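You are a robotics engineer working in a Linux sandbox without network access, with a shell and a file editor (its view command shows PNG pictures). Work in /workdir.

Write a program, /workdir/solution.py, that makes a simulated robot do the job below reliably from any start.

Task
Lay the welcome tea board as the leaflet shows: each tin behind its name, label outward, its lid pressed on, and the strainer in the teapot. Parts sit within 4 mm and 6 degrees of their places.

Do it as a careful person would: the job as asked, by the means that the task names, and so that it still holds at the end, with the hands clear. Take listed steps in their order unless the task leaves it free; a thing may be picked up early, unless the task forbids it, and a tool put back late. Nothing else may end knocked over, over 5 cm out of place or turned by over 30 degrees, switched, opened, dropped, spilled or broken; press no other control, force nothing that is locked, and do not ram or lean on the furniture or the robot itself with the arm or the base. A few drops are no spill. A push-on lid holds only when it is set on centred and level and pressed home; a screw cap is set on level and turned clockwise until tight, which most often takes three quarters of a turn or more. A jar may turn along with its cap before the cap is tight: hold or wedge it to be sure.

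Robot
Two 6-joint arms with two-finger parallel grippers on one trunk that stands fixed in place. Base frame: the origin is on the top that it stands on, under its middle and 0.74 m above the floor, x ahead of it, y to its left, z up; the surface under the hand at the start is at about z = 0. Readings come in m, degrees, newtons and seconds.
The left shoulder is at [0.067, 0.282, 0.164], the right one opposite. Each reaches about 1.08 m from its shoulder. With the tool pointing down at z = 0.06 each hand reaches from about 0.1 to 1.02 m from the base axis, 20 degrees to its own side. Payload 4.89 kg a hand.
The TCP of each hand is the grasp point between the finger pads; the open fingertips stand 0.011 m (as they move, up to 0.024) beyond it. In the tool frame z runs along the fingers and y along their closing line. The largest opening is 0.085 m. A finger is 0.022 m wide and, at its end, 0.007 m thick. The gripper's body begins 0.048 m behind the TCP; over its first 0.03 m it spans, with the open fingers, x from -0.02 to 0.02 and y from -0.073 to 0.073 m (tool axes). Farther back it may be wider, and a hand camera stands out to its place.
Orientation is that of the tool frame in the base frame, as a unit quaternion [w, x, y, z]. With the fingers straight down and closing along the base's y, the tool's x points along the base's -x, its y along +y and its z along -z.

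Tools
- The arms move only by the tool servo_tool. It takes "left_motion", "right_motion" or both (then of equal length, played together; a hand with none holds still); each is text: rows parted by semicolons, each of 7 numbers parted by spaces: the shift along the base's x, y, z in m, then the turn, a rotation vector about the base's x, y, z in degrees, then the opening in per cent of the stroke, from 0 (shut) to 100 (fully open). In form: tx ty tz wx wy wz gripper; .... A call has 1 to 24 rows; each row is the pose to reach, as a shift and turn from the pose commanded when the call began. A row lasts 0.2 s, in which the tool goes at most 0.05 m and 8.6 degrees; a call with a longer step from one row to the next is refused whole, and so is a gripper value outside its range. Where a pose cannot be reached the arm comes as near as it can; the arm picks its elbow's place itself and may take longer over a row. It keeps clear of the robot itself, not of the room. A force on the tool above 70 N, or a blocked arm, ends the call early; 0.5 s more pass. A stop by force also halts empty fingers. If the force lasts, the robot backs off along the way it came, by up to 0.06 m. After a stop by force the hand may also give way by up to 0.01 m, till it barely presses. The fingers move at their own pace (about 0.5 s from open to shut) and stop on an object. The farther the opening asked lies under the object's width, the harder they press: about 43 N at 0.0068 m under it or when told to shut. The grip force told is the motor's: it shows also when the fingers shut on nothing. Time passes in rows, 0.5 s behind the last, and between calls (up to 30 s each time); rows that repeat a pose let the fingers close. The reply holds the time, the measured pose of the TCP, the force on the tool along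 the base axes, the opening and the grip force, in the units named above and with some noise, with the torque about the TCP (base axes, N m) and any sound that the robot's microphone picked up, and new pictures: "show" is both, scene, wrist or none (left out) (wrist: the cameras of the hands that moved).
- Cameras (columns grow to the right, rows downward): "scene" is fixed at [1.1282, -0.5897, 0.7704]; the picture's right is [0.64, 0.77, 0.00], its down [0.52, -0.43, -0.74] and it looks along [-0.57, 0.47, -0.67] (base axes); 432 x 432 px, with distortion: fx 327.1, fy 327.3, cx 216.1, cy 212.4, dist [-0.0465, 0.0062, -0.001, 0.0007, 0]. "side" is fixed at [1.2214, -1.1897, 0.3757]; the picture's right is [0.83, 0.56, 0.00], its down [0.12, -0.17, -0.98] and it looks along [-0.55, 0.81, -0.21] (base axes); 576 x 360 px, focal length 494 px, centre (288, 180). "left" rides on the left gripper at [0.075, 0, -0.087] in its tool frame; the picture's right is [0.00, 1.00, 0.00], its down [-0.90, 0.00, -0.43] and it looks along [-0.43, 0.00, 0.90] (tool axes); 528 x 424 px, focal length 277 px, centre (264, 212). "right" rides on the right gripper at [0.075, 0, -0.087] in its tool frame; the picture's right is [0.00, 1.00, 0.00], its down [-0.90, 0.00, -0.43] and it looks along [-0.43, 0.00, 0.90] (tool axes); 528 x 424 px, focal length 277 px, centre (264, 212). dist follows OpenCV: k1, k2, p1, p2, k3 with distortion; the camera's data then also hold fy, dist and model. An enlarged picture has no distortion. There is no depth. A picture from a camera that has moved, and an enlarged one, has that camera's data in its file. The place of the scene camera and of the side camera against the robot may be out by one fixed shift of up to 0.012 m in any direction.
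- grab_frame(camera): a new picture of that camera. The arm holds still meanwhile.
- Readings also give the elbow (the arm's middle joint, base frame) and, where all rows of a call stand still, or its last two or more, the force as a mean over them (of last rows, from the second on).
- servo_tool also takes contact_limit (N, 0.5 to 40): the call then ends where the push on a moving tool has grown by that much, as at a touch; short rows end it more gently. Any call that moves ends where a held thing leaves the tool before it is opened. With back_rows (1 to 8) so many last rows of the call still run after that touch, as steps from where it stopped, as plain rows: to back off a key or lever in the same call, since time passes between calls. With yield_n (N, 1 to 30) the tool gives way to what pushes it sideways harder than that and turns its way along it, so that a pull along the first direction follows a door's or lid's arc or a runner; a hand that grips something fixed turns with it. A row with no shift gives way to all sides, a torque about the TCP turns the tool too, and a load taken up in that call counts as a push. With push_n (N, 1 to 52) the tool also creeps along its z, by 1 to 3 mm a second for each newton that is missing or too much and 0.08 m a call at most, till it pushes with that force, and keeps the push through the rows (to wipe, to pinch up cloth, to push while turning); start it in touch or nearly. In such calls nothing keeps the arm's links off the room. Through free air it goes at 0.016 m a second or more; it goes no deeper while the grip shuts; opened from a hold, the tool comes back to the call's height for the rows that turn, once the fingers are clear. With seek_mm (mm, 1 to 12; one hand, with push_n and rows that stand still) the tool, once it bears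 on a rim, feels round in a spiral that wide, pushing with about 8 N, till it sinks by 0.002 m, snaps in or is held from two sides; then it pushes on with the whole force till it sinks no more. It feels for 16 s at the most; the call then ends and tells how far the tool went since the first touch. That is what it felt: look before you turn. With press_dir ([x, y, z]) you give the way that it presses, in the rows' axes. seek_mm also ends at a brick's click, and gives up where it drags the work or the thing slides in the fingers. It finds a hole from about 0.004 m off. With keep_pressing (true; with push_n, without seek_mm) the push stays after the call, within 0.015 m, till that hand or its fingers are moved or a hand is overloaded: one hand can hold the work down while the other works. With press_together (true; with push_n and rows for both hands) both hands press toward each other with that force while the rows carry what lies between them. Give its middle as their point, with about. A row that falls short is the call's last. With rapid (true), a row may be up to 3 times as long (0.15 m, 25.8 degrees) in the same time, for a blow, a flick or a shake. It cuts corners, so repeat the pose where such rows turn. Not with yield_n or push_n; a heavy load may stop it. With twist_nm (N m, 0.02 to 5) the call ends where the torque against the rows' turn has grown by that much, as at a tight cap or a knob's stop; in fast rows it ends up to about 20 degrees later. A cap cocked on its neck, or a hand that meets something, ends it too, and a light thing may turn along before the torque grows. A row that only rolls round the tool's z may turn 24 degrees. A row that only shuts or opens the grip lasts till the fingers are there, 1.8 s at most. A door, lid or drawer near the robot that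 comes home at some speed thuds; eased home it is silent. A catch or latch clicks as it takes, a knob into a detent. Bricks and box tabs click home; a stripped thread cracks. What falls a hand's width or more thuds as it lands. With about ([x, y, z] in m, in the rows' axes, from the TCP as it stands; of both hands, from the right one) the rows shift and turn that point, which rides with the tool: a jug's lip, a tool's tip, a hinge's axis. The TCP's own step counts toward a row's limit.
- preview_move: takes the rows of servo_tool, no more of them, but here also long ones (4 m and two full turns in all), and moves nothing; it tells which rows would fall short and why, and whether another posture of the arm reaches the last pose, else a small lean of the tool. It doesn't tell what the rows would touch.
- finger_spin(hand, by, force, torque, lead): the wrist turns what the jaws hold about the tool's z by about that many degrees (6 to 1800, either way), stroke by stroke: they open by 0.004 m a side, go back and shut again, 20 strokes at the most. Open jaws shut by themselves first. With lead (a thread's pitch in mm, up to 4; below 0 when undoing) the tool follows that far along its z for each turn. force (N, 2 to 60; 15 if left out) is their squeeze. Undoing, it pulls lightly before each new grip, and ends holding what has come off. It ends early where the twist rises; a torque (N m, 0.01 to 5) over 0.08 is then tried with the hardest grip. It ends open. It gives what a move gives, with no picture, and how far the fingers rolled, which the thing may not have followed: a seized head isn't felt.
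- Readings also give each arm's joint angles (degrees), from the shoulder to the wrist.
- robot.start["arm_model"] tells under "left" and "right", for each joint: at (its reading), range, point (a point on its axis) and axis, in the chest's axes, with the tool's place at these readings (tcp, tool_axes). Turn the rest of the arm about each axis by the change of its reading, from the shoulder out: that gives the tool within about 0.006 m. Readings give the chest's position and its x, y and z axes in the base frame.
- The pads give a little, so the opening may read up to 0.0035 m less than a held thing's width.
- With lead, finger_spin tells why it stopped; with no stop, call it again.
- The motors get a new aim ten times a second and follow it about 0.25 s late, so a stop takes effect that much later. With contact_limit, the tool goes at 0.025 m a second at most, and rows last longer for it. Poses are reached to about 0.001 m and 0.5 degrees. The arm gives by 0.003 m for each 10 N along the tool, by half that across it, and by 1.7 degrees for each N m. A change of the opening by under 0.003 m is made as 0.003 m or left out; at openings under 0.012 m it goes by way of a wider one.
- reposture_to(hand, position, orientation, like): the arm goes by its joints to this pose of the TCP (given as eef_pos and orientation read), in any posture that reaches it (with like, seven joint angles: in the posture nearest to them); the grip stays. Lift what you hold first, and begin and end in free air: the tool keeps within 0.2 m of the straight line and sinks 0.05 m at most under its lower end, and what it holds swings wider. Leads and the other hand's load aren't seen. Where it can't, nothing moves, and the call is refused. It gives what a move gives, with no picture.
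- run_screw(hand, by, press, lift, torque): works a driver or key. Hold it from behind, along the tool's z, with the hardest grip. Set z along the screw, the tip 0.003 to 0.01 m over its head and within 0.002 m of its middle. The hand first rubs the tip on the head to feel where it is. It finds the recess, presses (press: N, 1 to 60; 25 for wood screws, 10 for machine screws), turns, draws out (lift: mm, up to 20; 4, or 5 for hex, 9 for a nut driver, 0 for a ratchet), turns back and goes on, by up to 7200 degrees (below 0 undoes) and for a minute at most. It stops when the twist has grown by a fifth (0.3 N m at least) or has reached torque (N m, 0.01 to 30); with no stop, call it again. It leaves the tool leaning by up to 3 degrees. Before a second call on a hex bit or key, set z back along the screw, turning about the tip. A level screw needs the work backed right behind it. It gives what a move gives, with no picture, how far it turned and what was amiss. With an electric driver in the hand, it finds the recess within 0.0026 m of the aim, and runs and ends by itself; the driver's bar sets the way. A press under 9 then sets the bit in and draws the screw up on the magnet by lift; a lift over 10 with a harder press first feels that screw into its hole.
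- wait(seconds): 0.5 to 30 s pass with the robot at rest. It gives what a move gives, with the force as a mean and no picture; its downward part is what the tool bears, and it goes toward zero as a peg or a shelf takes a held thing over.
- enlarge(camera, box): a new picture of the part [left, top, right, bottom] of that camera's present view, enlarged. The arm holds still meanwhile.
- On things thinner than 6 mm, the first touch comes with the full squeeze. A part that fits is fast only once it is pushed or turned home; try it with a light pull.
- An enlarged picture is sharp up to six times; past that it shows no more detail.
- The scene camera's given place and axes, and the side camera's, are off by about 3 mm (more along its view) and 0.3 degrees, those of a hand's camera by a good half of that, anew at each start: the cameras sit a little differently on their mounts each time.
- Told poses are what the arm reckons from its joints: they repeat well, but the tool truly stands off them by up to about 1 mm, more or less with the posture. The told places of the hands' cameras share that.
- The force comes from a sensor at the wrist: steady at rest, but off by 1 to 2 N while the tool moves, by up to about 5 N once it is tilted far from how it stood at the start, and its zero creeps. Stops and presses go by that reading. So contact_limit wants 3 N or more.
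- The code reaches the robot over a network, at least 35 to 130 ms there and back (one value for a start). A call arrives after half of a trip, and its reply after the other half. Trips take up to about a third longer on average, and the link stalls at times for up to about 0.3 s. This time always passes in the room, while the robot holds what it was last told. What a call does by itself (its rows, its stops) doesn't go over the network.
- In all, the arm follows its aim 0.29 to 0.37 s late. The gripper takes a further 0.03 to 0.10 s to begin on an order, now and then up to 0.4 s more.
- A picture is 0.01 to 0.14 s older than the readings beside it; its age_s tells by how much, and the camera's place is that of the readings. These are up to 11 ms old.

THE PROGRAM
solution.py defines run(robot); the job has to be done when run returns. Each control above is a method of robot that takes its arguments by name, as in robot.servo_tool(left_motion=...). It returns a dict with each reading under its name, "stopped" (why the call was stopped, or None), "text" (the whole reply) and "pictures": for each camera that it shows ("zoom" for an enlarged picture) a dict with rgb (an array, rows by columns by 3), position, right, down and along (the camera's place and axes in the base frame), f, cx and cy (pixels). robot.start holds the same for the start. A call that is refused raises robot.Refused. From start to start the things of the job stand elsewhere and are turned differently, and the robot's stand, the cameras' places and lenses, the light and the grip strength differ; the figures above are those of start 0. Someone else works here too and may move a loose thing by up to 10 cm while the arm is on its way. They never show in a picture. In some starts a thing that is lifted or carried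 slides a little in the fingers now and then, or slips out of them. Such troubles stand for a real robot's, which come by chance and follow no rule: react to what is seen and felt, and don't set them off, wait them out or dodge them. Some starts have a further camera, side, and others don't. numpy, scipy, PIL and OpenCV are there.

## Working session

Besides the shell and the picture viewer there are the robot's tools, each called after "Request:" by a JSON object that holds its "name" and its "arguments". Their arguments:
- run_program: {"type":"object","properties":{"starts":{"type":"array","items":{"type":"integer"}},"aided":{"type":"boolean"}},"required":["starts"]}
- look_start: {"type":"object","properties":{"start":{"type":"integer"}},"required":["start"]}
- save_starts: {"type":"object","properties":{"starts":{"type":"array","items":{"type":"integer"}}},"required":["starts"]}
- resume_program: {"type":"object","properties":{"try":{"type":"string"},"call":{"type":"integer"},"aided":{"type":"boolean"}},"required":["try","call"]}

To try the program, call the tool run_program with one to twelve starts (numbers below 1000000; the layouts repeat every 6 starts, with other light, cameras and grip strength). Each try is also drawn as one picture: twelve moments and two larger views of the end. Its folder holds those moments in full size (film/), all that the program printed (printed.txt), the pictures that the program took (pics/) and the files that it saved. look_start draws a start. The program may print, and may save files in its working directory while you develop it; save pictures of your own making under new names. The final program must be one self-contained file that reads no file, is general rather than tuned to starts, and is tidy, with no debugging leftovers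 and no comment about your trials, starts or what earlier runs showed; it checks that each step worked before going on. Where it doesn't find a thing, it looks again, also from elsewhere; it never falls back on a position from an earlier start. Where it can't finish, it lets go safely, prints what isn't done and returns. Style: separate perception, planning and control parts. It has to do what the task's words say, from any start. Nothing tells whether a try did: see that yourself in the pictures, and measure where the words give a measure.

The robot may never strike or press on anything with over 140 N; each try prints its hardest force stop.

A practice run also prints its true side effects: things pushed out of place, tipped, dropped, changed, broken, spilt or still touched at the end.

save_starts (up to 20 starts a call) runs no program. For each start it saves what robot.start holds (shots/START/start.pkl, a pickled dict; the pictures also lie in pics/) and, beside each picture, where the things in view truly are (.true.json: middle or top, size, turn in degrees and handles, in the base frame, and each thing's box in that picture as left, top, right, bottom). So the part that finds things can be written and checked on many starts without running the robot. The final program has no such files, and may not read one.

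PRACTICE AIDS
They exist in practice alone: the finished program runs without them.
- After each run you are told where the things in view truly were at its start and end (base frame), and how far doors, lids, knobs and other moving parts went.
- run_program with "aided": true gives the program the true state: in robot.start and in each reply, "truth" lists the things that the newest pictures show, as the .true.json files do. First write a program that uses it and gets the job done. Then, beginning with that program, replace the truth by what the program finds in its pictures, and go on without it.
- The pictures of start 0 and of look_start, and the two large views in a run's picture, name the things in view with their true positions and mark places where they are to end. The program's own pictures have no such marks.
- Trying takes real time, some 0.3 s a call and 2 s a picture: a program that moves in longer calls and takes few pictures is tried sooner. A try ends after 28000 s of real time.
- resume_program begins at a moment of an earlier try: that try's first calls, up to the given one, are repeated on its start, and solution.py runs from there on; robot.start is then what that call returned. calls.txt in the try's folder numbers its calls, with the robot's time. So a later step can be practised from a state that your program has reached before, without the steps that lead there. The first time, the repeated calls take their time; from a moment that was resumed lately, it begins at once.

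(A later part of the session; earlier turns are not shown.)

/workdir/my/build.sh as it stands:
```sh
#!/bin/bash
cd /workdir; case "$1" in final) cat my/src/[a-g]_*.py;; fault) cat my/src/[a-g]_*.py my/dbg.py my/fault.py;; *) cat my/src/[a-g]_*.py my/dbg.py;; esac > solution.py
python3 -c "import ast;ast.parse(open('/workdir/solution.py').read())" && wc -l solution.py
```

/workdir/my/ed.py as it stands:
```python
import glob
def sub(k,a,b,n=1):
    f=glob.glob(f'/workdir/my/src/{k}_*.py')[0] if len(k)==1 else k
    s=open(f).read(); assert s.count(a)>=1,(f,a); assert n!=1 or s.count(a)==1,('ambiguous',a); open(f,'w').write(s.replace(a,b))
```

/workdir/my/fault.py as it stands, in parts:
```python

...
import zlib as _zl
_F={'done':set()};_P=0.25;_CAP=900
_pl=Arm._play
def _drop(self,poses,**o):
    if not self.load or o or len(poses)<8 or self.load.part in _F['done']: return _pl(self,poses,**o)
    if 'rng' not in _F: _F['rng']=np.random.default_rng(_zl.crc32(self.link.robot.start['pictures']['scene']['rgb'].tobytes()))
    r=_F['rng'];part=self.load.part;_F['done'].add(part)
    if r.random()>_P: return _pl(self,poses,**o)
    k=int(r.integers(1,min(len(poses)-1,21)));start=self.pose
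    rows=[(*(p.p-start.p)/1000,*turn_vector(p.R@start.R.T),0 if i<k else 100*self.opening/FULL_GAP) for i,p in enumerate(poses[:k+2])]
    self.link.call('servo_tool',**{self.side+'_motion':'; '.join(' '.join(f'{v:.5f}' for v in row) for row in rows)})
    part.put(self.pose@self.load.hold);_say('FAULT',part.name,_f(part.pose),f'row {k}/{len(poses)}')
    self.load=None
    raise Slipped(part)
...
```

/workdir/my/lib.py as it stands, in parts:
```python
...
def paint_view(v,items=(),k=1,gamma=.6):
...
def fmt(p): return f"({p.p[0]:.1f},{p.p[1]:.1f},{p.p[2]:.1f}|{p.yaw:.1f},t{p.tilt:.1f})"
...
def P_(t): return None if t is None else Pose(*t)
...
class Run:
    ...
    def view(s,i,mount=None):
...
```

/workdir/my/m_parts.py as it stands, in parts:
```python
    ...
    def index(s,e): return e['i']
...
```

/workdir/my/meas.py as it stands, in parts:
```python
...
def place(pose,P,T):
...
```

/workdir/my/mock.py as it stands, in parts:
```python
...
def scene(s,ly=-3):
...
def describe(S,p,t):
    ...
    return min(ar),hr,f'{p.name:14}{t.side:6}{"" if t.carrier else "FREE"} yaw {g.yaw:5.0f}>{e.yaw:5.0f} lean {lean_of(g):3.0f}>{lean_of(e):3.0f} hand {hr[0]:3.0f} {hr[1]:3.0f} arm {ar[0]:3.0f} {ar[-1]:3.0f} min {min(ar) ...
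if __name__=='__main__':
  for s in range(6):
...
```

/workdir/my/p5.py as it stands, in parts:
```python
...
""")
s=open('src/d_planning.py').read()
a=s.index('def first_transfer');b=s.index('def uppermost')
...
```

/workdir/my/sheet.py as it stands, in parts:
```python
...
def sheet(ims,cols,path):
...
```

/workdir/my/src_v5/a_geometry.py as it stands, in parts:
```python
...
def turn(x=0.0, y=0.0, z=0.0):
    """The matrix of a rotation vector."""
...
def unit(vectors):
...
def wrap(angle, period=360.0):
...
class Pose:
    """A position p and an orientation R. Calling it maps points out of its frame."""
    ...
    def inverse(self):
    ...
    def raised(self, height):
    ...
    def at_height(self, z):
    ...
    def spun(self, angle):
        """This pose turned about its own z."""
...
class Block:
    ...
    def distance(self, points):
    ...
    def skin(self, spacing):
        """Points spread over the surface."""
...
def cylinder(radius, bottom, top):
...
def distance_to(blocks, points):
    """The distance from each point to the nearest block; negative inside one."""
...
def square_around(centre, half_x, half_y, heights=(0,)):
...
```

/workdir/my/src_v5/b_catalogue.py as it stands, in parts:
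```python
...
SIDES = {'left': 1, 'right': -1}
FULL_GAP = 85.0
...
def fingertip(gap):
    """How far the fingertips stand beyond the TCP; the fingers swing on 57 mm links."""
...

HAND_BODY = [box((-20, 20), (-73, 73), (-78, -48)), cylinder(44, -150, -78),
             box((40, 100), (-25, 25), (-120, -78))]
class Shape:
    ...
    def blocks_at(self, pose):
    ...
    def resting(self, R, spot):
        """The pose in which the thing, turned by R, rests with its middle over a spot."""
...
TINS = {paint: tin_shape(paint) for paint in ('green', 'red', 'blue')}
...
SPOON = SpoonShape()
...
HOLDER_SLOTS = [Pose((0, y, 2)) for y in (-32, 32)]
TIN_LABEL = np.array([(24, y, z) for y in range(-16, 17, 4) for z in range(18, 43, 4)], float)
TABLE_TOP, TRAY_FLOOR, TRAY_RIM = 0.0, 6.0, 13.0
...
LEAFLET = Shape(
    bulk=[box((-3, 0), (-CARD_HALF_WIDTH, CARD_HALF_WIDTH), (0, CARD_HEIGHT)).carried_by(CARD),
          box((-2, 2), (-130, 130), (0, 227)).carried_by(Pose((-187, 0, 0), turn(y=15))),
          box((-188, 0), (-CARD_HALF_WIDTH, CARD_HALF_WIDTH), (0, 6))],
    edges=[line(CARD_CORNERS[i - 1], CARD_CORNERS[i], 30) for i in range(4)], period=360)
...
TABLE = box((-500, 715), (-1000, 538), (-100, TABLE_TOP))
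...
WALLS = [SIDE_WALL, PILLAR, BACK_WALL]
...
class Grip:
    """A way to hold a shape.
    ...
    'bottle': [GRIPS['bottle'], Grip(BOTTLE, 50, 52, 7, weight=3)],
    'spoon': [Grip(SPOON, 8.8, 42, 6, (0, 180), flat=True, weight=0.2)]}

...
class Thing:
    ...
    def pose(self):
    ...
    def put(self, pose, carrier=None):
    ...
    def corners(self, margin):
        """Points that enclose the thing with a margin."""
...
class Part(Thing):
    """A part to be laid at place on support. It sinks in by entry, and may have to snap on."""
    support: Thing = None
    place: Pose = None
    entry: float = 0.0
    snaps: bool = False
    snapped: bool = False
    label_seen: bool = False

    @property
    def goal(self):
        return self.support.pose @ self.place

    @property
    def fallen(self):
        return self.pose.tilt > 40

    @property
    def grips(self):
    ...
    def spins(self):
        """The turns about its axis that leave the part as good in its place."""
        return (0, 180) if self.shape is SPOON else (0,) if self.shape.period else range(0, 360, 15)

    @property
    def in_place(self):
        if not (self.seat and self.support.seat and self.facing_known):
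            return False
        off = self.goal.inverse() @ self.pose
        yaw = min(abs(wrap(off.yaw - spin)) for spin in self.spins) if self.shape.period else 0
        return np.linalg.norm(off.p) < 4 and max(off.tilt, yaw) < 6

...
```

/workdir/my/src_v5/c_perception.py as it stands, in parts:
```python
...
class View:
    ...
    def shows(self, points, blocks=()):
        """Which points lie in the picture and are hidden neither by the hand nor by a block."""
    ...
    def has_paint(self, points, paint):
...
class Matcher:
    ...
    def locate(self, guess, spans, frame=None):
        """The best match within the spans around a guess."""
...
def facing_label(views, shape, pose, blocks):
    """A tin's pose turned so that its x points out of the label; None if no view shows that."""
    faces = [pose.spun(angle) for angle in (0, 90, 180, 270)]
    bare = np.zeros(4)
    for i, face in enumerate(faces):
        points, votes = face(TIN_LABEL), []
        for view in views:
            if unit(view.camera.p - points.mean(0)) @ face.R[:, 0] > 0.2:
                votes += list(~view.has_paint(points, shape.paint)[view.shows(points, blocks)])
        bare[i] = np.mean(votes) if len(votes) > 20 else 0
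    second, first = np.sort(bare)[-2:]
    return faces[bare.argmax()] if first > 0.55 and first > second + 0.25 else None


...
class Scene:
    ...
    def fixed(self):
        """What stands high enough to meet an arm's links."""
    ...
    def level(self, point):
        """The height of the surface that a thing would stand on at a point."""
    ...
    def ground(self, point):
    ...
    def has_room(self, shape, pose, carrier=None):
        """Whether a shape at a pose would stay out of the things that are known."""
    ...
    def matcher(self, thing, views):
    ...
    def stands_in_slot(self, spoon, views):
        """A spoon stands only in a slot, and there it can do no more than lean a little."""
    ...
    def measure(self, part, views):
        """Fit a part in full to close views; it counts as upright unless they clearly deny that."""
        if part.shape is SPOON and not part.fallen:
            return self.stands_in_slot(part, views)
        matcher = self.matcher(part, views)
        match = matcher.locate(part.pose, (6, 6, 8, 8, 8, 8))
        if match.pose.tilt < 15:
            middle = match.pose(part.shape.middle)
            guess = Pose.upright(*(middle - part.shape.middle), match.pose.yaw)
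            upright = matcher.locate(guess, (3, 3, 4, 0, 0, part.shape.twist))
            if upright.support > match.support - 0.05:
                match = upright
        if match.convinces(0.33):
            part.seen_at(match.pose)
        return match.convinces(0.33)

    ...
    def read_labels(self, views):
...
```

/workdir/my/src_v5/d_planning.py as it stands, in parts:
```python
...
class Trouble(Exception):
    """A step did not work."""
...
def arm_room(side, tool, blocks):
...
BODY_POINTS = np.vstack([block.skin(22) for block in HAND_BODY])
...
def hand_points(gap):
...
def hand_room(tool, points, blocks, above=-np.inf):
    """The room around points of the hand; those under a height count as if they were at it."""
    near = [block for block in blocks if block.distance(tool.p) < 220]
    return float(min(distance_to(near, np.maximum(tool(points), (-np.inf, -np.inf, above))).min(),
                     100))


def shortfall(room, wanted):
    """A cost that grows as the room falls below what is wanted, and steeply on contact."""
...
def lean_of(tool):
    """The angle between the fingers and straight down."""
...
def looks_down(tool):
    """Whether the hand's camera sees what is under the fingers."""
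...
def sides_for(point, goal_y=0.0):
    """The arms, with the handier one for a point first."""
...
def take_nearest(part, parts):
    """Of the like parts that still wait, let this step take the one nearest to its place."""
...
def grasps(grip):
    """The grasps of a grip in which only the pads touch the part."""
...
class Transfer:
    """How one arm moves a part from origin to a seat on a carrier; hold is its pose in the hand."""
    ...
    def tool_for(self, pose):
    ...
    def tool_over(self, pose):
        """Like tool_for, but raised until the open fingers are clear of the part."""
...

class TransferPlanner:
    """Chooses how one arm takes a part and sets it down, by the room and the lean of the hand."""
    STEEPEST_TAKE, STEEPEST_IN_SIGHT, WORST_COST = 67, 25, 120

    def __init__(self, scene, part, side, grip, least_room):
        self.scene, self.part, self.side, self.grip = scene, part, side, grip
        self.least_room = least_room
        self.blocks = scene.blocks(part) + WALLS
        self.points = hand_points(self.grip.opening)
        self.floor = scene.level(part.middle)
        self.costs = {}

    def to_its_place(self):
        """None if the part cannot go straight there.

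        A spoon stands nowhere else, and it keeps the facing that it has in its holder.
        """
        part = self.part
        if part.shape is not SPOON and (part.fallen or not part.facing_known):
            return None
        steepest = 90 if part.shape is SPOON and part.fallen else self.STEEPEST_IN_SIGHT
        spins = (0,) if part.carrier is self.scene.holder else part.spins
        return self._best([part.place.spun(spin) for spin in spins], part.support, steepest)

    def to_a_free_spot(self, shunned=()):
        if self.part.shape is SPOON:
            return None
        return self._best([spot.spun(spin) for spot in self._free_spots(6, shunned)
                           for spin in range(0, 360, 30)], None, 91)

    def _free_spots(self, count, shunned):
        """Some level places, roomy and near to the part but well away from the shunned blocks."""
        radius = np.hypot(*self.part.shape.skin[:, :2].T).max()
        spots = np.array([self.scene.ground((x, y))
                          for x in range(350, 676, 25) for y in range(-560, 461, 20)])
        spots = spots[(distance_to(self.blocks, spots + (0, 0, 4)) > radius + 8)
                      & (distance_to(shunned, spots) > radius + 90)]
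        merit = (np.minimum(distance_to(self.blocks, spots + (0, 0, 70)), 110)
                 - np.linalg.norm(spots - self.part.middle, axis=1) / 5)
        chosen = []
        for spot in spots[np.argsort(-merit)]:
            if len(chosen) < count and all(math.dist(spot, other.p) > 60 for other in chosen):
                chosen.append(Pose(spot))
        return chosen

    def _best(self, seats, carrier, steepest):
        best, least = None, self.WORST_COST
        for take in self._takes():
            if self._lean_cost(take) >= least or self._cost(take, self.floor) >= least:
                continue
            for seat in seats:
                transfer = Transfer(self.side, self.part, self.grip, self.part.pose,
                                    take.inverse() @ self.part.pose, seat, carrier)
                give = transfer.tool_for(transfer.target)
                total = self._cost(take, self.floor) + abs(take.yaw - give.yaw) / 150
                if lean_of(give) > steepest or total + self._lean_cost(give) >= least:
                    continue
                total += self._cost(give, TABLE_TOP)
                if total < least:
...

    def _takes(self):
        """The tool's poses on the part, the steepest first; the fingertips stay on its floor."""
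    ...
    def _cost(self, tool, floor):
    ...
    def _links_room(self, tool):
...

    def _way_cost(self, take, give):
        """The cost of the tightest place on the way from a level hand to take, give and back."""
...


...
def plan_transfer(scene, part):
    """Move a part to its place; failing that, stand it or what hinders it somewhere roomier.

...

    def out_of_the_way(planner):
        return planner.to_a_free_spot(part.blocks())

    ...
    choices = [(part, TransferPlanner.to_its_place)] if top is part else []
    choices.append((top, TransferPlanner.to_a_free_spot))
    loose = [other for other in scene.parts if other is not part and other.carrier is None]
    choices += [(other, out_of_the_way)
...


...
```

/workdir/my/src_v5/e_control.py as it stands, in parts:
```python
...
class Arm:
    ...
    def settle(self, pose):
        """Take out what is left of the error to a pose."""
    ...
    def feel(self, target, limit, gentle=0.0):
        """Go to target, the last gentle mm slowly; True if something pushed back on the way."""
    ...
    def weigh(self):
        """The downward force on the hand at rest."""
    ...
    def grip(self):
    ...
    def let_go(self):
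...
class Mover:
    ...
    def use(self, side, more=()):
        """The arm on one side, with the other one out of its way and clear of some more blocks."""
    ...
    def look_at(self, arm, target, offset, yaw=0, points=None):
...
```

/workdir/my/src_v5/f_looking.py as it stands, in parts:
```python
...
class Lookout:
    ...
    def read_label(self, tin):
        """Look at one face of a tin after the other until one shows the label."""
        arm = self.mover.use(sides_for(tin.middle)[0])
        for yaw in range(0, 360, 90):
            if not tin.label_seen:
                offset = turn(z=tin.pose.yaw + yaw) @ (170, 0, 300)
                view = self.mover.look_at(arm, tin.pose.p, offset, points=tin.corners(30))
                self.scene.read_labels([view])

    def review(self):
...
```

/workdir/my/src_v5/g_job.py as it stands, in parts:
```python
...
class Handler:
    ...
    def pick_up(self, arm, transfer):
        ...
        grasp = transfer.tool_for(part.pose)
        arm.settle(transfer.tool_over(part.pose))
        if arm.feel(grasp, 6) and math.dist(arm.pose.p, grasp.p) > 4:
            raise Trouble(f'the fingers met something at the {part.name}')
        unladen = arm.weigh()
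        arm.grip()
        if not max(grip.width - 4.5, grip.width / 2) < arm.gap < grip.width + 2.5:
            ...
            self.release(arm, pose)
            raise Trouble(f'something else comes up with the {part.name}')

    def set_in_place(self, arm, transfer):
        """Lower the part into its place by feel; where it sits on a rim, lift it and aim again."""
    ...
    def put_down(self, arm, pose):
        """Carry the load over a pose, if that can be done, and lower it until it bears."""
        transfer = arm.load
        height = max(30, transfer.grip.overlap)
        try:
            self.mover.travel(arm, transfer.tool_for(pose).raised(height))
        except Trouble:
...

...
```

View /workdir/my/z.png

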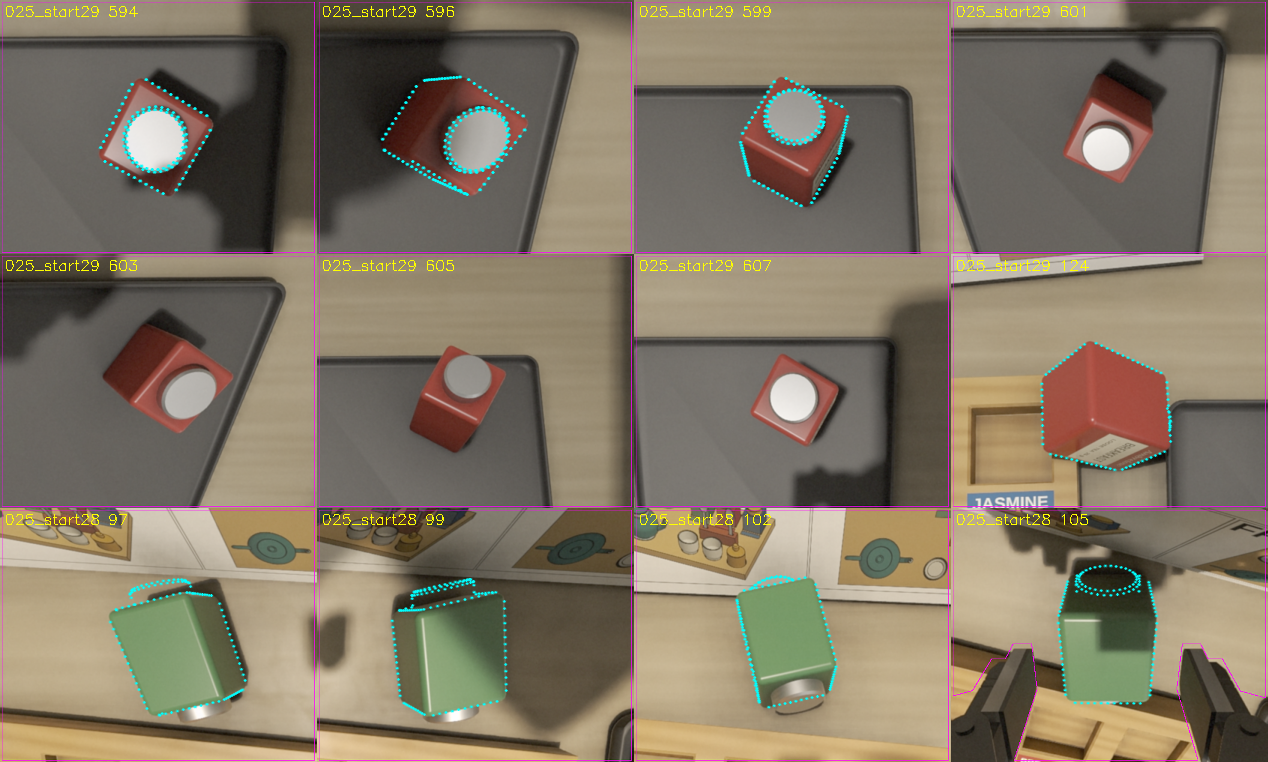

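```bash
cd /workdir/my; cat > t16.py <<'EOF'
from mock import *
import re
def case(s):
    r=Run(f'025_start{s}');f=[f for f in r.D['fits'] if f['shape']=='SPOON' and P_(f['pose']).tilt>40 and len(f['views'])==3][-1]
    S=scene(s%6)
    for p in S.parts[:-1]: p.put(p.goal,p.support)
    sp=S.parts[-1];sp.put(P_(f['pose']));return r,f,S,sp
if __name__=='__main__':
  ims=[]
  for s in (26,27,28,29):
    r,f,S,sp=case(s);print(s,fmt(sp.pose),'axis',sp.pose.R[:,2],'y',sp.pose.R[:,1],'%.2f'%f['support'])
    ims+=[paint_view(r.view(i),[(SPOON,sp.pose)],.6) for i in f['views'][::2]]
    for side in SIDES:
        P=TransferPlanner(S,sp,side,sp.grips[0],-3);rows=[]
        for take in P._takes():
            for spin in (0,180):
                t=Transfer(side,sp,P.grip,sp.pose,take.inverse()@sp.pose,sp.place.spun(spin),S.board);give=t.tool_for(t.target)
                rows.append((P._cost(take,P.floor)+P._cost(give,0),take.yaw,lean_of(take),hand_room(take,P.points,P.blocks,P.floor+8),P._links_room(take),give.yaw,lean_of(give),hand_room(give,P.points,P.blocks,8),P._links_room(give),P._way_cost(take,give)))
        for row in sorted(rows)[:2]: print('  ',side,len(rows),'cost %.0f take yaw %.0f lean %.0f hand %.0f links %.0f | give yaw %.0f lean %.0f hand %.0f links %.0f | way %.0f'%row)
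  sheet(ims,4,'z.png')
EOF
python3 t16.py
```

```text
26 (485.0,-106.1,23.7|114.7,t90.7) axis [-0.42  0.91 -0.01] y [-0.91 -0.42 -0.03] 0.48
   left 44 cost 457 take yaw 115 lean 49 hand -11 links 26 | give yaw 4 lean 42 hand 13 links 23 | way 0
   left 44 cost 494 take yaw 115 lean 55 hand -12 links 13 | give yaw 4 lean 36 hand 13 links 48 | way 0
   right 44 cost 474 take yaw 115 lean 61 hand -12 links 68 | give yaw 4 lean 30 hand 13 links 62 | way 0
   right 44 cost 476 take yaw 115 lean 49 hand -11 links 82 | give yaw 4 lean 42 hand 13 links 11 | way 0
27 (546.7,-294.5,0.4|-175.7,t87.5) axis [-1.   -0.08  0.04] y [ 0.08 -1.   -0.01] 0.60
   left 44 cost 670 take yaw 4 lean 33 hand -17 links 23 | give yaw 3 lean 54 hand 16 links 4 | way 7
   left 44 cost 694 take yaw 4 lean 27 hand -18 links 21 | give yaw 3 lean 60 hand 17 links 1 | way 12
   right 44 cost 930 take yaw 4 lean 39 hand -19 links 13 | give yaw 3 lean 48 hand 15 links -2 | way 2
   right 44 cost 1265 take yaw 4 lean 39 hand -19 links 13 | give yaw -177 lean 48 hand 15 links 1 | way 3196
28 (618.0,-231.1,0.7|-94.9,t78.8) axis [-0.09 -0.98  0.19] y [ 1.   -0.09  0.01] 0.57
   left 44 cost 7331 take yaw -95 lean 5 hand -3 links -49 | give yaw -6 lean 84 hand -14 links -40 | way 3196
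   left 44 cost 7400 take yaw -95 lean 1 hand -3 links -52 | give yaw -6 lean 78 hand -14 links -42 | way 3196
   right 44 cost 320 take yaw -95 lean 25 hand -6 links 28 | give yaw -6 lean 54 hand 5 links 23 | way 0
   right 44 cost 335 take yaw -95 lean 31 hand -6 links 24 | give yaw -6 lean 48 hand 11 links 46 | way 0
29 (595.2,-403.3,8.4|-179.6,t91.2) axis [-1.   -0.01 -0.02] y [ 0.01 -1.   -0.02] 0.53
   left 44 cost 2846 take yaw 0 lean 43 hand 18 links -33 | give yaw 2 lean 48 hand 14 links -5 | way 29
   left 44 cost 2886 take yaw -180 lean 43 hand 39 links -33 | give yaw 2 lean 48 hand 14 links 16 | way 3196
   right 44 cost 276 take yaw 0 lean 49 hand 5 links 26 | give yaw 2 lean 42 hand 13 links -0 | way 1
   right 44 cost 527 take yaw 0 lean 55 hand 1 links 25 | give yaw 2 lean 36 hand 13 links 12 | way 0
```

View /workdir/my/z.png

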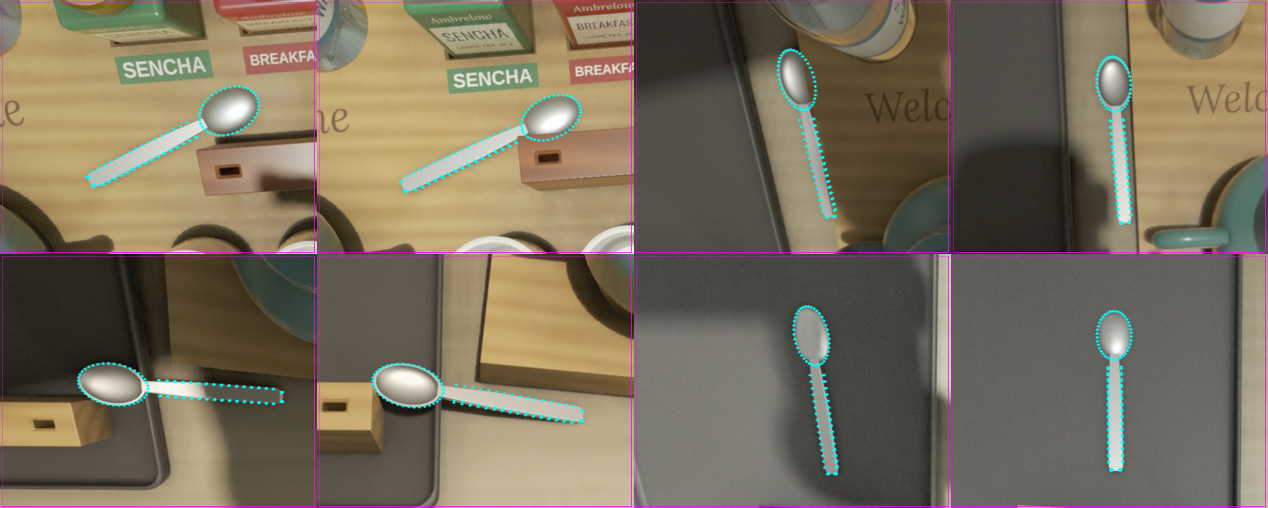

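```bash
cd /workdir/my; grep -E "STOP" ../runs/025_start28/dbg.txt | awk '$1>100 && $1<170' | cut -c1-100; grep "fit LEAFLET" ../runs/025_start28/dbg.txt | awk '$1<100' | sort -k1,1n -s | tail -3|cut -c1-100; cat > t17.py <<'EOF'
from mock import *
r=Run('025_start28');f=[f for f in r.D['fits'] if f['call']==102][0];M=r.matcher(f);p=P_(f['pose']);sh=M.shape
for sp in (6,10):
    m=M.locate(p@Pose((0,0,sh.height),turn(x=180)),(sp,sp,8,8,8,8));print('flip',sp,fmt(m.pose),m.support,m.paint)
L=max([f for f in r.D['fits'] if f['shape']=='LEAFLET' and f['call']<100][-5:],key=lambda f:f['support']);LB=LEAFLET.blocks_at(P_(L['pose']))
T=P_(r.V[105]['tool'])
for z in (52.4,45,37,30):
    t=T.at_height(z);print(z,[round(float(distance_to(LB,t(b.skin(5))).min()),1) for b in HAND_BODY],round(arm_room('left',t,LB)))
print(fmt(T))
r=Run('025_start29');f=[f for f in r.D['fits'] if f['call']==599][-1];p=P_(f['pose']);sh=TINS['red']
for ids in ([594,596,599],[601,603,605,607]):
  views=[r.view(i) for i in ids]
  for a in (0,90,180,270):
    face=p.spun(a);P=face(TIN_LABEL);votes=[]
    for v in views:
        if unit(v.camera.p-P.mean(0))@face.R[:,0]>.2: votes+=list(~v.has_paint(P,'red')[v.shows(P)])
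    print(ids,round(face.yaw),len(votes),np.mean(votes) if votes else None)
EOF
python3 t17.py
```

```text
108    feel {'contact_limit': 6} STOP z 52.4 F [0.3 0.8 0.9] gap 60.0
123    feel {'contact_limit': 6} STOP z 50.2 F [0.7 0.2 1.1] gap 60.0
138    feel {'contact_limit': 6} STOP z 50.5 F [-0.4  0.7  0.6] gap 60.0
153    feel {'contact_limit': 6} STOP z 45.4 F [0.9 0.5 0.8] gap 60.0
10   fit LEAFLET (278.4,-1.1,-0.0|-2.9,t0.0) d -1.6 -1.1 -0.0 0.0 -0.0 -0.5 s0.74 p1.00
10   fit LEAFLET (272.9,-112.5,0.0|-2.9,t0.0) d -0.2 -1.4 0.0 0.0 -0.0 -0.5 s0.42 p1.00
10   fit LEAFLET (284.3,113.0,0.0|-2.9,t0.0) d 1.9 1.9 0.0 -0.0 -0.0 -0.5 s0.42 p1.00
flip 6 (295.0,31.1,23.8|12.8,t89.9) 0.5972695178720345 0.6166666666666667
flip 10 (295.0,31.1,23.8|12.8,t89.9) 0.5963427977885458 0.6166666666666667
52.4 [28.3, 35.6, -1.5] 32
45 [24.6, 31.9, -1.5] 28
37 [20.6, 27.9, -1.4] 24
30 [17.1, 24.4, -1.5] 21
(301.7,33.3,93.0|12.9,t174.0)
[594, 596, 599] 151 0 None
[594, 596, 599] -119 63 0.0
[594, 596, 599] -29 63 0.0
[594, 596, 599] 61 0 None
[601, 603, 605, 607] 151 63 0.0
[601, 603, 605, 607] -119 63 0.0
[601, 603, 605, 607] -29 63 0.0
[601, 603, 605, 607] 61 0 None
```

```bash
cd /workdir/my; cat > p6.py <<'EOF'
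from ed import sub
# catalogue
sub('b',"""    'spoon': [Grip(SPOON, 8.8, 42, 6, (0, 180), flat=True, weight=0.2)]}""",
"""    'spoon': [Grip(SPOON, 8.8, tips, 5, (0, 180), flat=True, weight=0.2) for tips in (36, 15, -5)]}""")
sub('b',"""    label_seen: bool = False

""","""    label_seen: bool = False
    failed_grasps: tuple = ()

""")
sub('b',"""        return (0, 180) if self.shape is SPOON else (0,) if self.shape.period else range(0, 360, 15)
""","""        return (0,) if self.shape.period else range(0, 360, 15)
""")
sub('b',"""        yaw = min(abs(wrap(off.yaw - spin)) for spin in self.spins) if self.shape.period else 0
""","""        yaw = abs(off.yaw) if self.shape.period else 0
""")
sub('b',"cylinder(44, -150, -78),","cylinder(44, -280, -78),")
# perception
sub('c','''    """A tin's pose turned so that its x points out of the label; None if no view shows that."""
    faces = [pose.spun(angle) for angle in (0, 90, 180, 270)]
    bare = np.zeros(4)
''','''    """A tin's pose turned so that its x points out of the label; None if the views leave that open.

    The label is on the face that shows no paint, or on the only face that is out of sight.
    """
    faces = [pose.spun(angle) for angle in (0, 90, 180, 270)]
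    bare, hidden = np.zeros(4), np.zeros(4, bool)
''')
sub('c','''        bare[i] = np.mean(votes) if len(votes) > 20 else 0
    second, first = np.sort(bare)[-2:]
''','''        hidden[i] = len(votes) <= 20
        bare[i] = 0 if hidden[i] else np.mean(votes)
    second, first = np.sort(bare)[-2:]
    if hidden.sum() == 1 and first < 0.1:
        return faces[hidden.argmax()]
''')
sub('c','''        """Fit a part in full to close views; it counts as upright unless they clearly deny that."""
        if part.shape is SPOON and not part.fallen:
            return self.stands_in_slot(part, views)
        matcher = self.matcher(part, views)
        match = matcher.locate(part.pose, (6, 6, 8, 8, 8, 8))
''','''        """Fit a part in full to close views; it counts as upright unless they clearly deny that.

        From afar the two ends of a fallen part look alike, so it is also tried end for end.
        """
        if part.shape is SPOON and not part.fallen:
            return self.stands_in_slot(part, views)
        matcher, guesses = self.matcher(part, views), [part.pose]
        if part.fallen:
            guesses.append(part.pose @ Pose(2 * part.shape.middle, turn(x=180)))
        match = max((matcher.locate(guess, (6, 6, 8, 8, 8, 8)) for guess in guesses),
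                    key=lambda match: match.support)
''')
sub('f','''        arm = self.mover.use(sides_for(tin.middle)[0])
        for yaw in range(0, 360, 90):
            if not tin.label_seen:
                offset = turn(z=tin.pose.yaw + yaw) @ (170, 0, 300)
                view = self.mover.look_at(arm, tin.pose.p, offset, points=tin.corners(30))
                self.scene.read_labels([view])
''','''        arm, views = self.mover.use(sides_for(tin.middle)[0]), []
        for yaw in range(0, 360, 90):
            if not tin.label_seen:
                offset = turn(z=tin.pose.yaw + yaw) @ (170, 0, 300)
                views.append(self.mover.look_at(arm, tin.pose.p, offset, points=tin.corners(30)))
                self.scene.read_labels(views)
''')
# planning
sub('d',"block.distance(tool.p) < 220]","block.distance(tool.p) < 320]")
s=open('src/d_planning.py').read()
a=s.index('class TransferPlanner');b=s.index('    def _best')
s=s[:a]+'''class TransferPlanner:
    """Chooses how one arm takes a part and sets it down, by the room and the lean of the hand.

    Each plan gives a transfer, or None if there is none. least_room applies toward other parts.
    """
    STEEPEST_TAKE, STEEPEST_GIVE, STEEPEST_IN_SIGHT, WORST_COST = 67, 91, 25, 120

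    def __init__(self, scene, part, side, grip, least_room):
        self.scene, self.part, self.side, self.grip = scene, part, side, grip
        self.least_room = least_room
        self.blocks, self.firm = scene.blocks(part) + WALLS, scene.blocks(*scene.parts) + WALLS
        self.points = hand_points(self.grip.opening)
        self.costs = {}

    def to_its_place(self):
        part = self.part
        if part.fallen or not part.facing_known:
            return None
        return self._best([part.place.spun(spin) for spin in part.spins], part.support,
                          self.STEEPEST_IN_SIGHT)

    def to_stand_elsewhere(self, shunned=()):
        """Stand the part somewhere roomy; a spoon stands only in its holder."""
        shape, holder = self.part.shape, self.scene.holder
        if shape is SPOON:
            slots = [slot for slot in HOLDER_SLOTS
                     if holder.seat and self.scene.has_room(shape, holder.pose @ slot, holder)]
            return self._best([slot.spun(spin) for slot in slots for spin in (0, 180)], holder)
        spots = self._free_spots(np.hypot(*shape.skin[:, :2].T).max(), shunned)
        return self._best([Pose(spot).spun(spin) for spot in spots for spin in range(0, 360, 30)])

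    def to_lie_handily(self):
        """Lay a fallen part somewhere roomy with its top toward the robot, to be stood up next."""
        shape = self.part.shape
        if not self.part.fallen:
            return None
        spots = self._free_spots(np.linalg.norm(shape.skin - shape.middle, axis=1).max(), ())
        return self._best([shape.resting(turn(y=-90) @ turn(z=roll), spot)
                           for spot in spots for roll in range(0, 360, shape.period or 180)])

    def _free_spots(self, radius, shunned):
        """Some level places, roomy and near to the part but well away from the shunned blocks."""
        spots = np.array([self.scene.ground((x, y))
                          for x in range(350, 676, 25) for y in range(-560, 461, 20)])
        spots = spots[(distance_to(self.blocks, spots + (0, 0, 4)) > radius + 8)
                      & (distance_to(shunned, spots) > radius + 90)]
        merit = (np.minimum(distance_to(self.blocks, spots + (0, 0, 70)), 110)
                 - np.linalg.norm(spots - self.part.middle, axis=1) / 5)
        chosen = []
        for spot in spots[np.argsort(-merit)]:
            if len(chosen) < 6 and all(math.dist(spot, other) > 60 for other in chosen):
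                chosen.append(spot)
        return chosen

'''+s[b:]
a=s.index('    def _best');b=s.index('    def _way_cost')
s=s[:a]+'''    def _best(self, seats, carrier=None, steepest=STEEPEST_GIVE):
        best, least = None, self.WORST_COST
        for take in self._takes():
            if self._lean_cost(take) >= least:
                break
            taking = self._cost(take) + 15 * sum(distance < 8 and angle < 15 for distance, angle
                                                 in map(take.offset_to, self.part.failed_grasps))
            if taking >= least:
                continue
            for seat in seats:
                transfer = Transfer(self.side, self.part, self.grip, self.part.pose,
                                    take.inverse() @ self.part.pose, seat, carrier)
                give = transfer.tool_for(transfer.target)
                total = taking + abs(take.yaw - give.yaw) / 150
                if lean_of(give) > steepest or total + self._lean_cost(give) >= least:
                    continue
                total += self._cost(give)
                if total < least:
                    total += self._way_cost(take, give)
                if total < least:
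                    best, least = transfer, total
        return best

    def _takes(self):
        """The tool's poses on the part, the steepest first; the fingertips stay on the ground."""
        takes = [self.part.pose @ grasp for grasp in grasps(self.grip)]
        tips = square_around(np.zeros(3), 11, self.grip.opening / 2, [fingertip(self.grip.opening)])
        return sorted((take.raised(max(0, self.scene.level(take.p) - 2.5 - take(tips)[:, 2].min()))
                       for take in takes
                       if lean_of(take) < self.STEEPEST_TAKE and abs(take.R[2, 1]) < 0.45),
                      key=self._lean_cost)

    @staticmethod
    def _lean_cost(tool):
        camera_below = tool.R[2, 0] < -0.01
        return (0.2 * lean_of(tool) + (lean_of(tool) / 45) ** 4 + 0.05 * camera_below
                + 40 * tool.R[2, 1] ** 2 + (tool.yaw / 110) ** 4 + 500 * (abs(tool.yaw) > 172))

    def _cost(self, tool):
        key = tuple(np.round(np.r_[tool.p, 100 * tool.R.ravel()]))
        if key not in self.costs:
            above = self.scene.level(tool.p) + 8
            room = hand_room(tool, self.points, self.blocks, above)
            blocked = room < 0 and hand_room(tool, self.points, self.firm, above) < 0
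            self.costs[key] = (self._lean_cost(tool) + shortfall(room, 2 * self.grip.slack)
                               + shortfall(hand_room(tool, BODY_POINTS, [TABLE]) - TRAY_FLOOR, 15)
                               + 3 * shortfall(self._links_room(tool), 25)
                               + self.WORST_COST * (blocked or room < self.least_room))
        return self.costs[key]

    def _links_room(self, tool):
        """Only behind a leaning hand do the links come as low as the parts."""
        blocks = self.scene.fixed() if looks_down(tool) else self.blocks
        return arm_room(self.side, tool, blocks + [TABLE])

'''+s[b:]
open('src/d_planning.py','w').write(s)
sub('d',"return planner.to_a_free_spot(part.blocks())","return planner.to_stand_elsewhere(part.blocks())")
sub('d',"    choices.append((top, TransferPlanner.to_a_free_spot))\n","    choices += [(top, TransferPlanner.to_stand_elsewhere), (top, TransferPlanner.to_lie_handily)]\n")
sub('d',"failing that, stand it or what hinders it somewhere roomier.","failing that, put it or what hinders it somewhere roomier.")
# job
sub('g',"""        arm.settle(transfer.tool_over(part.pose))
        if arm.feel(grasp, 6) and math.dist(arm.pose.p, grasp.p) > 4:
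            raise Trouble(f'the fingers met something at the {part.name}')
        unladen = arm.weigh()
""","""        part.failed_grasps += (grasp,)
        arm.settle(transfer.tool_over(part.pose))
        unladen = arm.weigh()
        if arm.feel(grasp, 6) and math.dist(arm.pose.p, grasp.p) > 4:
            raise Trouble(f'the fingers met something at the {part.name}')
""")
sub('g',"""            raise Trouble(f'something else comes up with the {part.name}')
""","""            raise Trouble(f'something else comes up with the {part.name}')
        part.failed_grasps = ()
""")
sub('g',"""        transfer = arm.load
        transfer.part.put(pose, carrier)
        arm.let_go()
""","""        \"\"\"Let go and lift the hand. Leaning fingers open wider, to pass up along the part.\"\"\"
        transfer = arm.load
        transfer.part.put(pose, carrier)
        if not looks_down(arm.pose):
            arm.opening = min(arm.opening + 16, FULL_GAP)
        arm.let_go()
""")
EOF
python3 p6.py; ./build.sh; grep -n "wrap(" src/*.py | head; awk 'length>100' src/*.py
cat > t18.py <<'EOF'
from t16 import *
def chain_(S,sp,n=4):
    for i in range(n):
        t0=time.time()
        try: t=plan_transfer(S,sp)
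        except Trouble as e: print('   ',e,'%.0fs'%(time.time()-t0));return False
        print('   ',describe(S,t.part,t)[2],'tips',t.grip.tips,fmt(t.target),'%.0fs'%(time.time()-t0));t.part.put(t.target,t.carrier)
        if sp.in_place: return True
if __name__=='__main__':
  for s in (26,27,28,29):
    r,f,S,sp=case(s);print(s,fmt(sp.pose));chain_(S,sp)
EOF
python3 t18.py
```

```text
2312 solution.py
src/a_geometry.py:36:def wrap(angle, period=360.0):
26 (485.0,-106.1,23.7|114.7,t90.7)
    spoon         right FREE yaw   -65>    0 lean   2>  0 hand   4  69 arm  75  30 min  30 h 237 tips 36 (531.0,280.0,10.0|180.0,t90.0) 1s
    spoon         right  yaw    -0>    3 lean  42> 48 hand  15   9 arm  29  22 min  12 h 220 tips 36 (623.2,-437.0,8.0|-177.0,t0.0) 1s
    spoon         right  yaw    93>  -86 lean   0>  0 hand  33  32 arm  21  85 min  21 h 260 tips 62 (474.1,-15.3,24.0|4.0,t0.0) 0s
27 (546.7,-294.5,0.4|-175.7,t87.5)
    there is no room to move the spoon 2s
28 (618.0,-231.1,0.7|-94.9,t78.8)
    there is no room to move the spoon 2s
29 (595.2,-403.3,8.4|-179.6,t91.2)
    spoon         right  yaw     0>   -4 lean  37> 54 hand  30   9 arm  28  25 min  19 h 180 tips 36 (635.3,-439.9,8.0|176.0,t0.0) 0s
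    spoon         right  yaw    86>  -88 lean   0>  0 hand  33  32 arm  20  79 min  20 h 260 tips 62 (496.1,-24.6,24.0|2.0,t0.0) 0s
```

```bash
cd /workdir/my; timeout 550 python3 mock.py 2>&1 | cut -c1-130 | awk '/^-- 1/{p=1} !p||/total|FREE|spoon/'
```

```text
-- 0
bottle        right  yaw    -5>   -5 lean   0>  0 hand  73 100 arm  49 106 min  49 h 185 0.1s
bottle        right  yaw    55>   55 lean   6>  6 hand  83  35 arm  22  93 min  22 h 221 0.3s
sencha tin    left   yaw   -91>  -95 lean  12> 12 hand  14  13 arm  31  78 min  31 h 166 0.1s
breakfast tin left   yaw    89>   85 lean   0>  0 hand  11  20 arm  71  81 min  65 h 112 0.0s
jasmine tin   left   yaw    89>   85 lean   0>  0 hand  11  20 arm  47  78 min  47 h 148 0.0s
tin lid       left   yaw    40>   40 lean   0>  0 hand   4   6 arm  32  87 min  32 h 128 0.6s
tin lid       left   yaw    -5>   -5 lean   0>  0 hand  16   6 arm  36  90 min  36 h 128 0.1s
tin lid       left   yaw    40>   40 lean  18> 18 hand   6   5 arm  29  89 min  29 h 129 2.9s
teapot        right  yaw    84>   85 lean   0>  0 hand  28  52 arm  24  52 min  24 h 138 0.0s
strainer      right  yaw    40>   40 lean   0>  0 hand  44   8 arm  25  53 min  25 h 171 0.5s
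cup           left   yaw    40>   40 lean   0>  0 hand  19  15 arm  55  28 min  28 h 131 0.2s
cup           left   yaw    40>   40 lean   0>  0 hand  20  10 arm  44  34 min  34 h 131 0.2s
sugar jar     left   yaw    70>   55 lean  12> 12 hand  25  12 arm  24  39 min  24 h 92 2.1s
jar lid       left   yaw   -35>  -35 lean   6>  6 hand  45   9 arm  29  35 min  29 h 118 0.7s
teapot lid    right  yaw    40>   40 lean   0>  0 hand  16  10 arm  28  57 min  23 h 181 0.4s
spoon         right  yaw    84>   85 lean   0>  0 hand  33  32 arm  21  69 min  21 h 239 0.0s
spoon         right  yaw    84>   85 lean   0>  0 hand  33  32 arm  21  74 min  21 h 260 0.0s
total 9.2
total 7.8
total 11.1
total 7.9
total 10.7
total 16.7
```

```bash
cd /workdir/my; python3 - <<'EOF'
from ed import sub
sub('b',"""    'spoon': [Grip(SPOON, 8.8, tips, 5, (0, 180), flat=True, weight=0.2) for tips in (36, 15, -5)]}""",
"""    'spoon': [Grip(SPOON, width, tips, 4, (0, 180), flat=True, weight=0.2)
              for width, tips in ((8.8, 36), (8.8, 15), (8.8, -5), (23, 72))]}""")
sub('a','''def wrap(angle, period=360.0):
    return (angle + period / 2) % period - period / 2


''','')
EOF
cat > t19.py <<'EOF'
from t18 import *
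for s in (27,28):
    r,f,S,sp=case(s)
    for g in sp.grips:
        P=TransferPlanner(S,sp,'right',g,-3);print(s,g.tips,max(round(hand_room(t,P.points,P.blocks,S.level(t.p)+8),1) for t in P._takes()))
    chain_(S,sp)
# random lying spoons / tins / bottles along the carry
import sys
rng=np.random.default_rng(1)
for name,k in (('spoon',16),('bottle',1),('tin',3),('cup',11)):
  ok=n=0;bad=[]
  while n<10:
    S=scene(int(rng.integers(6)))
    for p in S.parts[:k]: take_nearest(p,S.parts);p.put(p.goal,p.support);p.snapped=True
    p=S.parts[k];take_nearest(p,S.parts);u=rng.random();c=p.pose.p*(1-u)+p.goal.p*u+rng.normal(0,40,3)
    pose=p.shape.resting(turn(z=rng.uniform(0,360))@turn(y=90),S.ground(c));p.seat=p.carrier=None
    pts=pose(p.shape.skin)
    if distance_to(S.blocks(),pts+(0,0,.5)).min()<0 or not 300<c[0]<680: continue
    p.put(pose);n+=1
    import io,contextlib
    with contextlib.redirect_stdout(io.StringIO()) as o: r=chain_(S,p)
    ok+=bool(r);print(name,fmt(pose),bool(r),len(o.getvalue().splitlines()),'steps',[l.split()[-1] for l in o.getvalue().splitlines()],flush=True)
EOF
timeout 570 python3 t19.py
```

```text
27 36 -8.0
27 15 -8.0
27 -5 -8.0
27 72 -11.2
    there is no room to move the spoon 2s
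28 36 -7.3
28 15 -8.0
28 -5 -8.2
28 72 0.1
    spoon         right  yaw   -95>   -0 lean   1> 78 hand  -3  51 arm  24  16 min  16 h 174 tips 72 (629.5,-418.0,8.0|-0.0,t0.0) 2s
    spoon         right  yaw    90>   84 lean   0>  0 hand  33  32 arm  25  53 min  25 h 260 tips 62 (512.7,-20.6,24.0|-6.0,t0.0) 0s
spoon (544.4,-114.3,26.0|152.4,t90.0) True 2 steps ['0s', '0s']
spoon (457.6,-158.4,26.0|-57.6,t90.0) False 1 steps ['3s']
spoon (440.3,-116.8,26.0|29.4,t90.0) True 2 steps ['0s', '0s']
spoon (475.9,-168.1,26.0|53.7,t90.0) False 1 steps ['4s']
spoon (632.0,-494.2,10.0|162.4,t90.0) True 2 steps ['0s', '0s']
spoon (620.8,-367.0,10.0|-144.2,t90.0) True 2 steps ['0s', '0s']
spoon (485.2,-129.1,26.0|139.2,t90.0) True 2 steps ['0s', '0s']
spoon (572.9,-240.7,4.0|-69.7,t90.0) True 2 steps ['0s', '0s']
spoon (471.7,-196.0,26.0|-60.1,t90.0) False 1 steps ['3s']
spoon (657.0,-483.9,10.0|150.9,t90.0) True 2 steps ['0s', '0s']
bottle (342.9,-252.3,46.5|-12.2,t90.0) True 2 steps ['1s', '0s']
bottle (339.1,-230.8,46.5|-35.3,t90.0) True 2 steps ['1s', '0s']
bottle (536.7,-268.1,46.5|-179.3,t90.0) True 2 steps ['1s', '0s']
bottle (443.2,-186.0,46.5|-96.5,t90.0) True 2 steps ['1s', '0s']
bottle (366.1,-237.9,46.5|-23.4,t90.0) True 2 steps ['1s', '0s']
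bottle (468.2,-355.6,30.5|-171.4,t90.0) True 2 steps ['0s', '0s']
bottle (404.6,-345.1,46.5|90.6,t90.0) True 2 steps ['2s', '0s']
bottle (354.9,-147.2,46.5|-82.2,t90.0) True 2 steps ['2s', '0s']
bottle (326.7,-278.3,46.5|39.8,t90.0) True 2 steps ['2s', '0s']
bottle (311.3,-340.8,24.5|-82.6,t90.0) True 2 steps ['1s', '0s']
tin (390.6,139.8,46.0|-40.3,t90.0) True 2 steps ['2s', '0s']
tin (441.7,119.6,46.0|-69.8,t90.0) True 2 steps ['2s', '0s']
tin (419.9,13.1,46.0|65.2,t90.0) True 2 steps ['1s', '0s']
tin (346.8,147.7,46.0|-53.2,t90.0) True 2 steps ['2s', '0s']
tin (409.2,37.7,46.0|122.0,t90.0) True 2 steps ['1s', '0s']
tin (402.7,27.1,46.0|86.4,t90.0) True 2 steps ['2s', '0s']
tin (352.5,49.8,46.0|45.5,t90.0) False 1 steps ['1s']
tin (443.2,5.3,46.0|115.0,t90.0) True 2 steps ['2s', '0s']
tin (395.7,77.8,46.0|-129.9,t90.0) True 2 steps ['1s', '0s']
tin (357.2,-13.7,46.0|139.4,t90.0) True 2 steps ['0s', '0s']
cup (549.3,78.7,49.5|-133.9,t90.0) True 2 steps ['2s', '0s']
cup (577.4,41.9,49.5|163.6,t90.0) True 2 steps ['1s', '0s']
cup (494.6,221.2,33.5|77.3,t90.0) True 2 steps ['1s', '0s']
cup (507.2,253.4,33.5|81.9,t90.0) True 2 steps ['1s', '0s']
cup (538.2,35.3,49.5|90.6,t90.0) True 2 steps ['2s', '0s']
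cup (439.7,258.3,33.5|22.6,t90.0) True 2 steps ['2s', '0s']
cup (526.6,142.1,49.5|-152.5,t90.0) True 2 steps ['1s', '0s']
cup (513.4,264.3,33.5|6.8,t90.0) True 2 steps ['2s', '0s']
cup (517.8,278.6,33.5|130.0,t90.0) True 2 steps ['1s', '0s']
cup (559.5,95.7,49.5|138.9,t90.0) True 2 steps ['1s', '0s']
```

```bash
cd /workdir/my; sed -i 's/if r.random()>_P: return _pl/if r.random()>(0.6 if part.shape is SPOON else _P): return _pl/; s/_P=0.25;_CAP=900/_P=0.2;_CAP=1000/' fault.py; ./build.sh fault
```

```text
2326 solution.py
```

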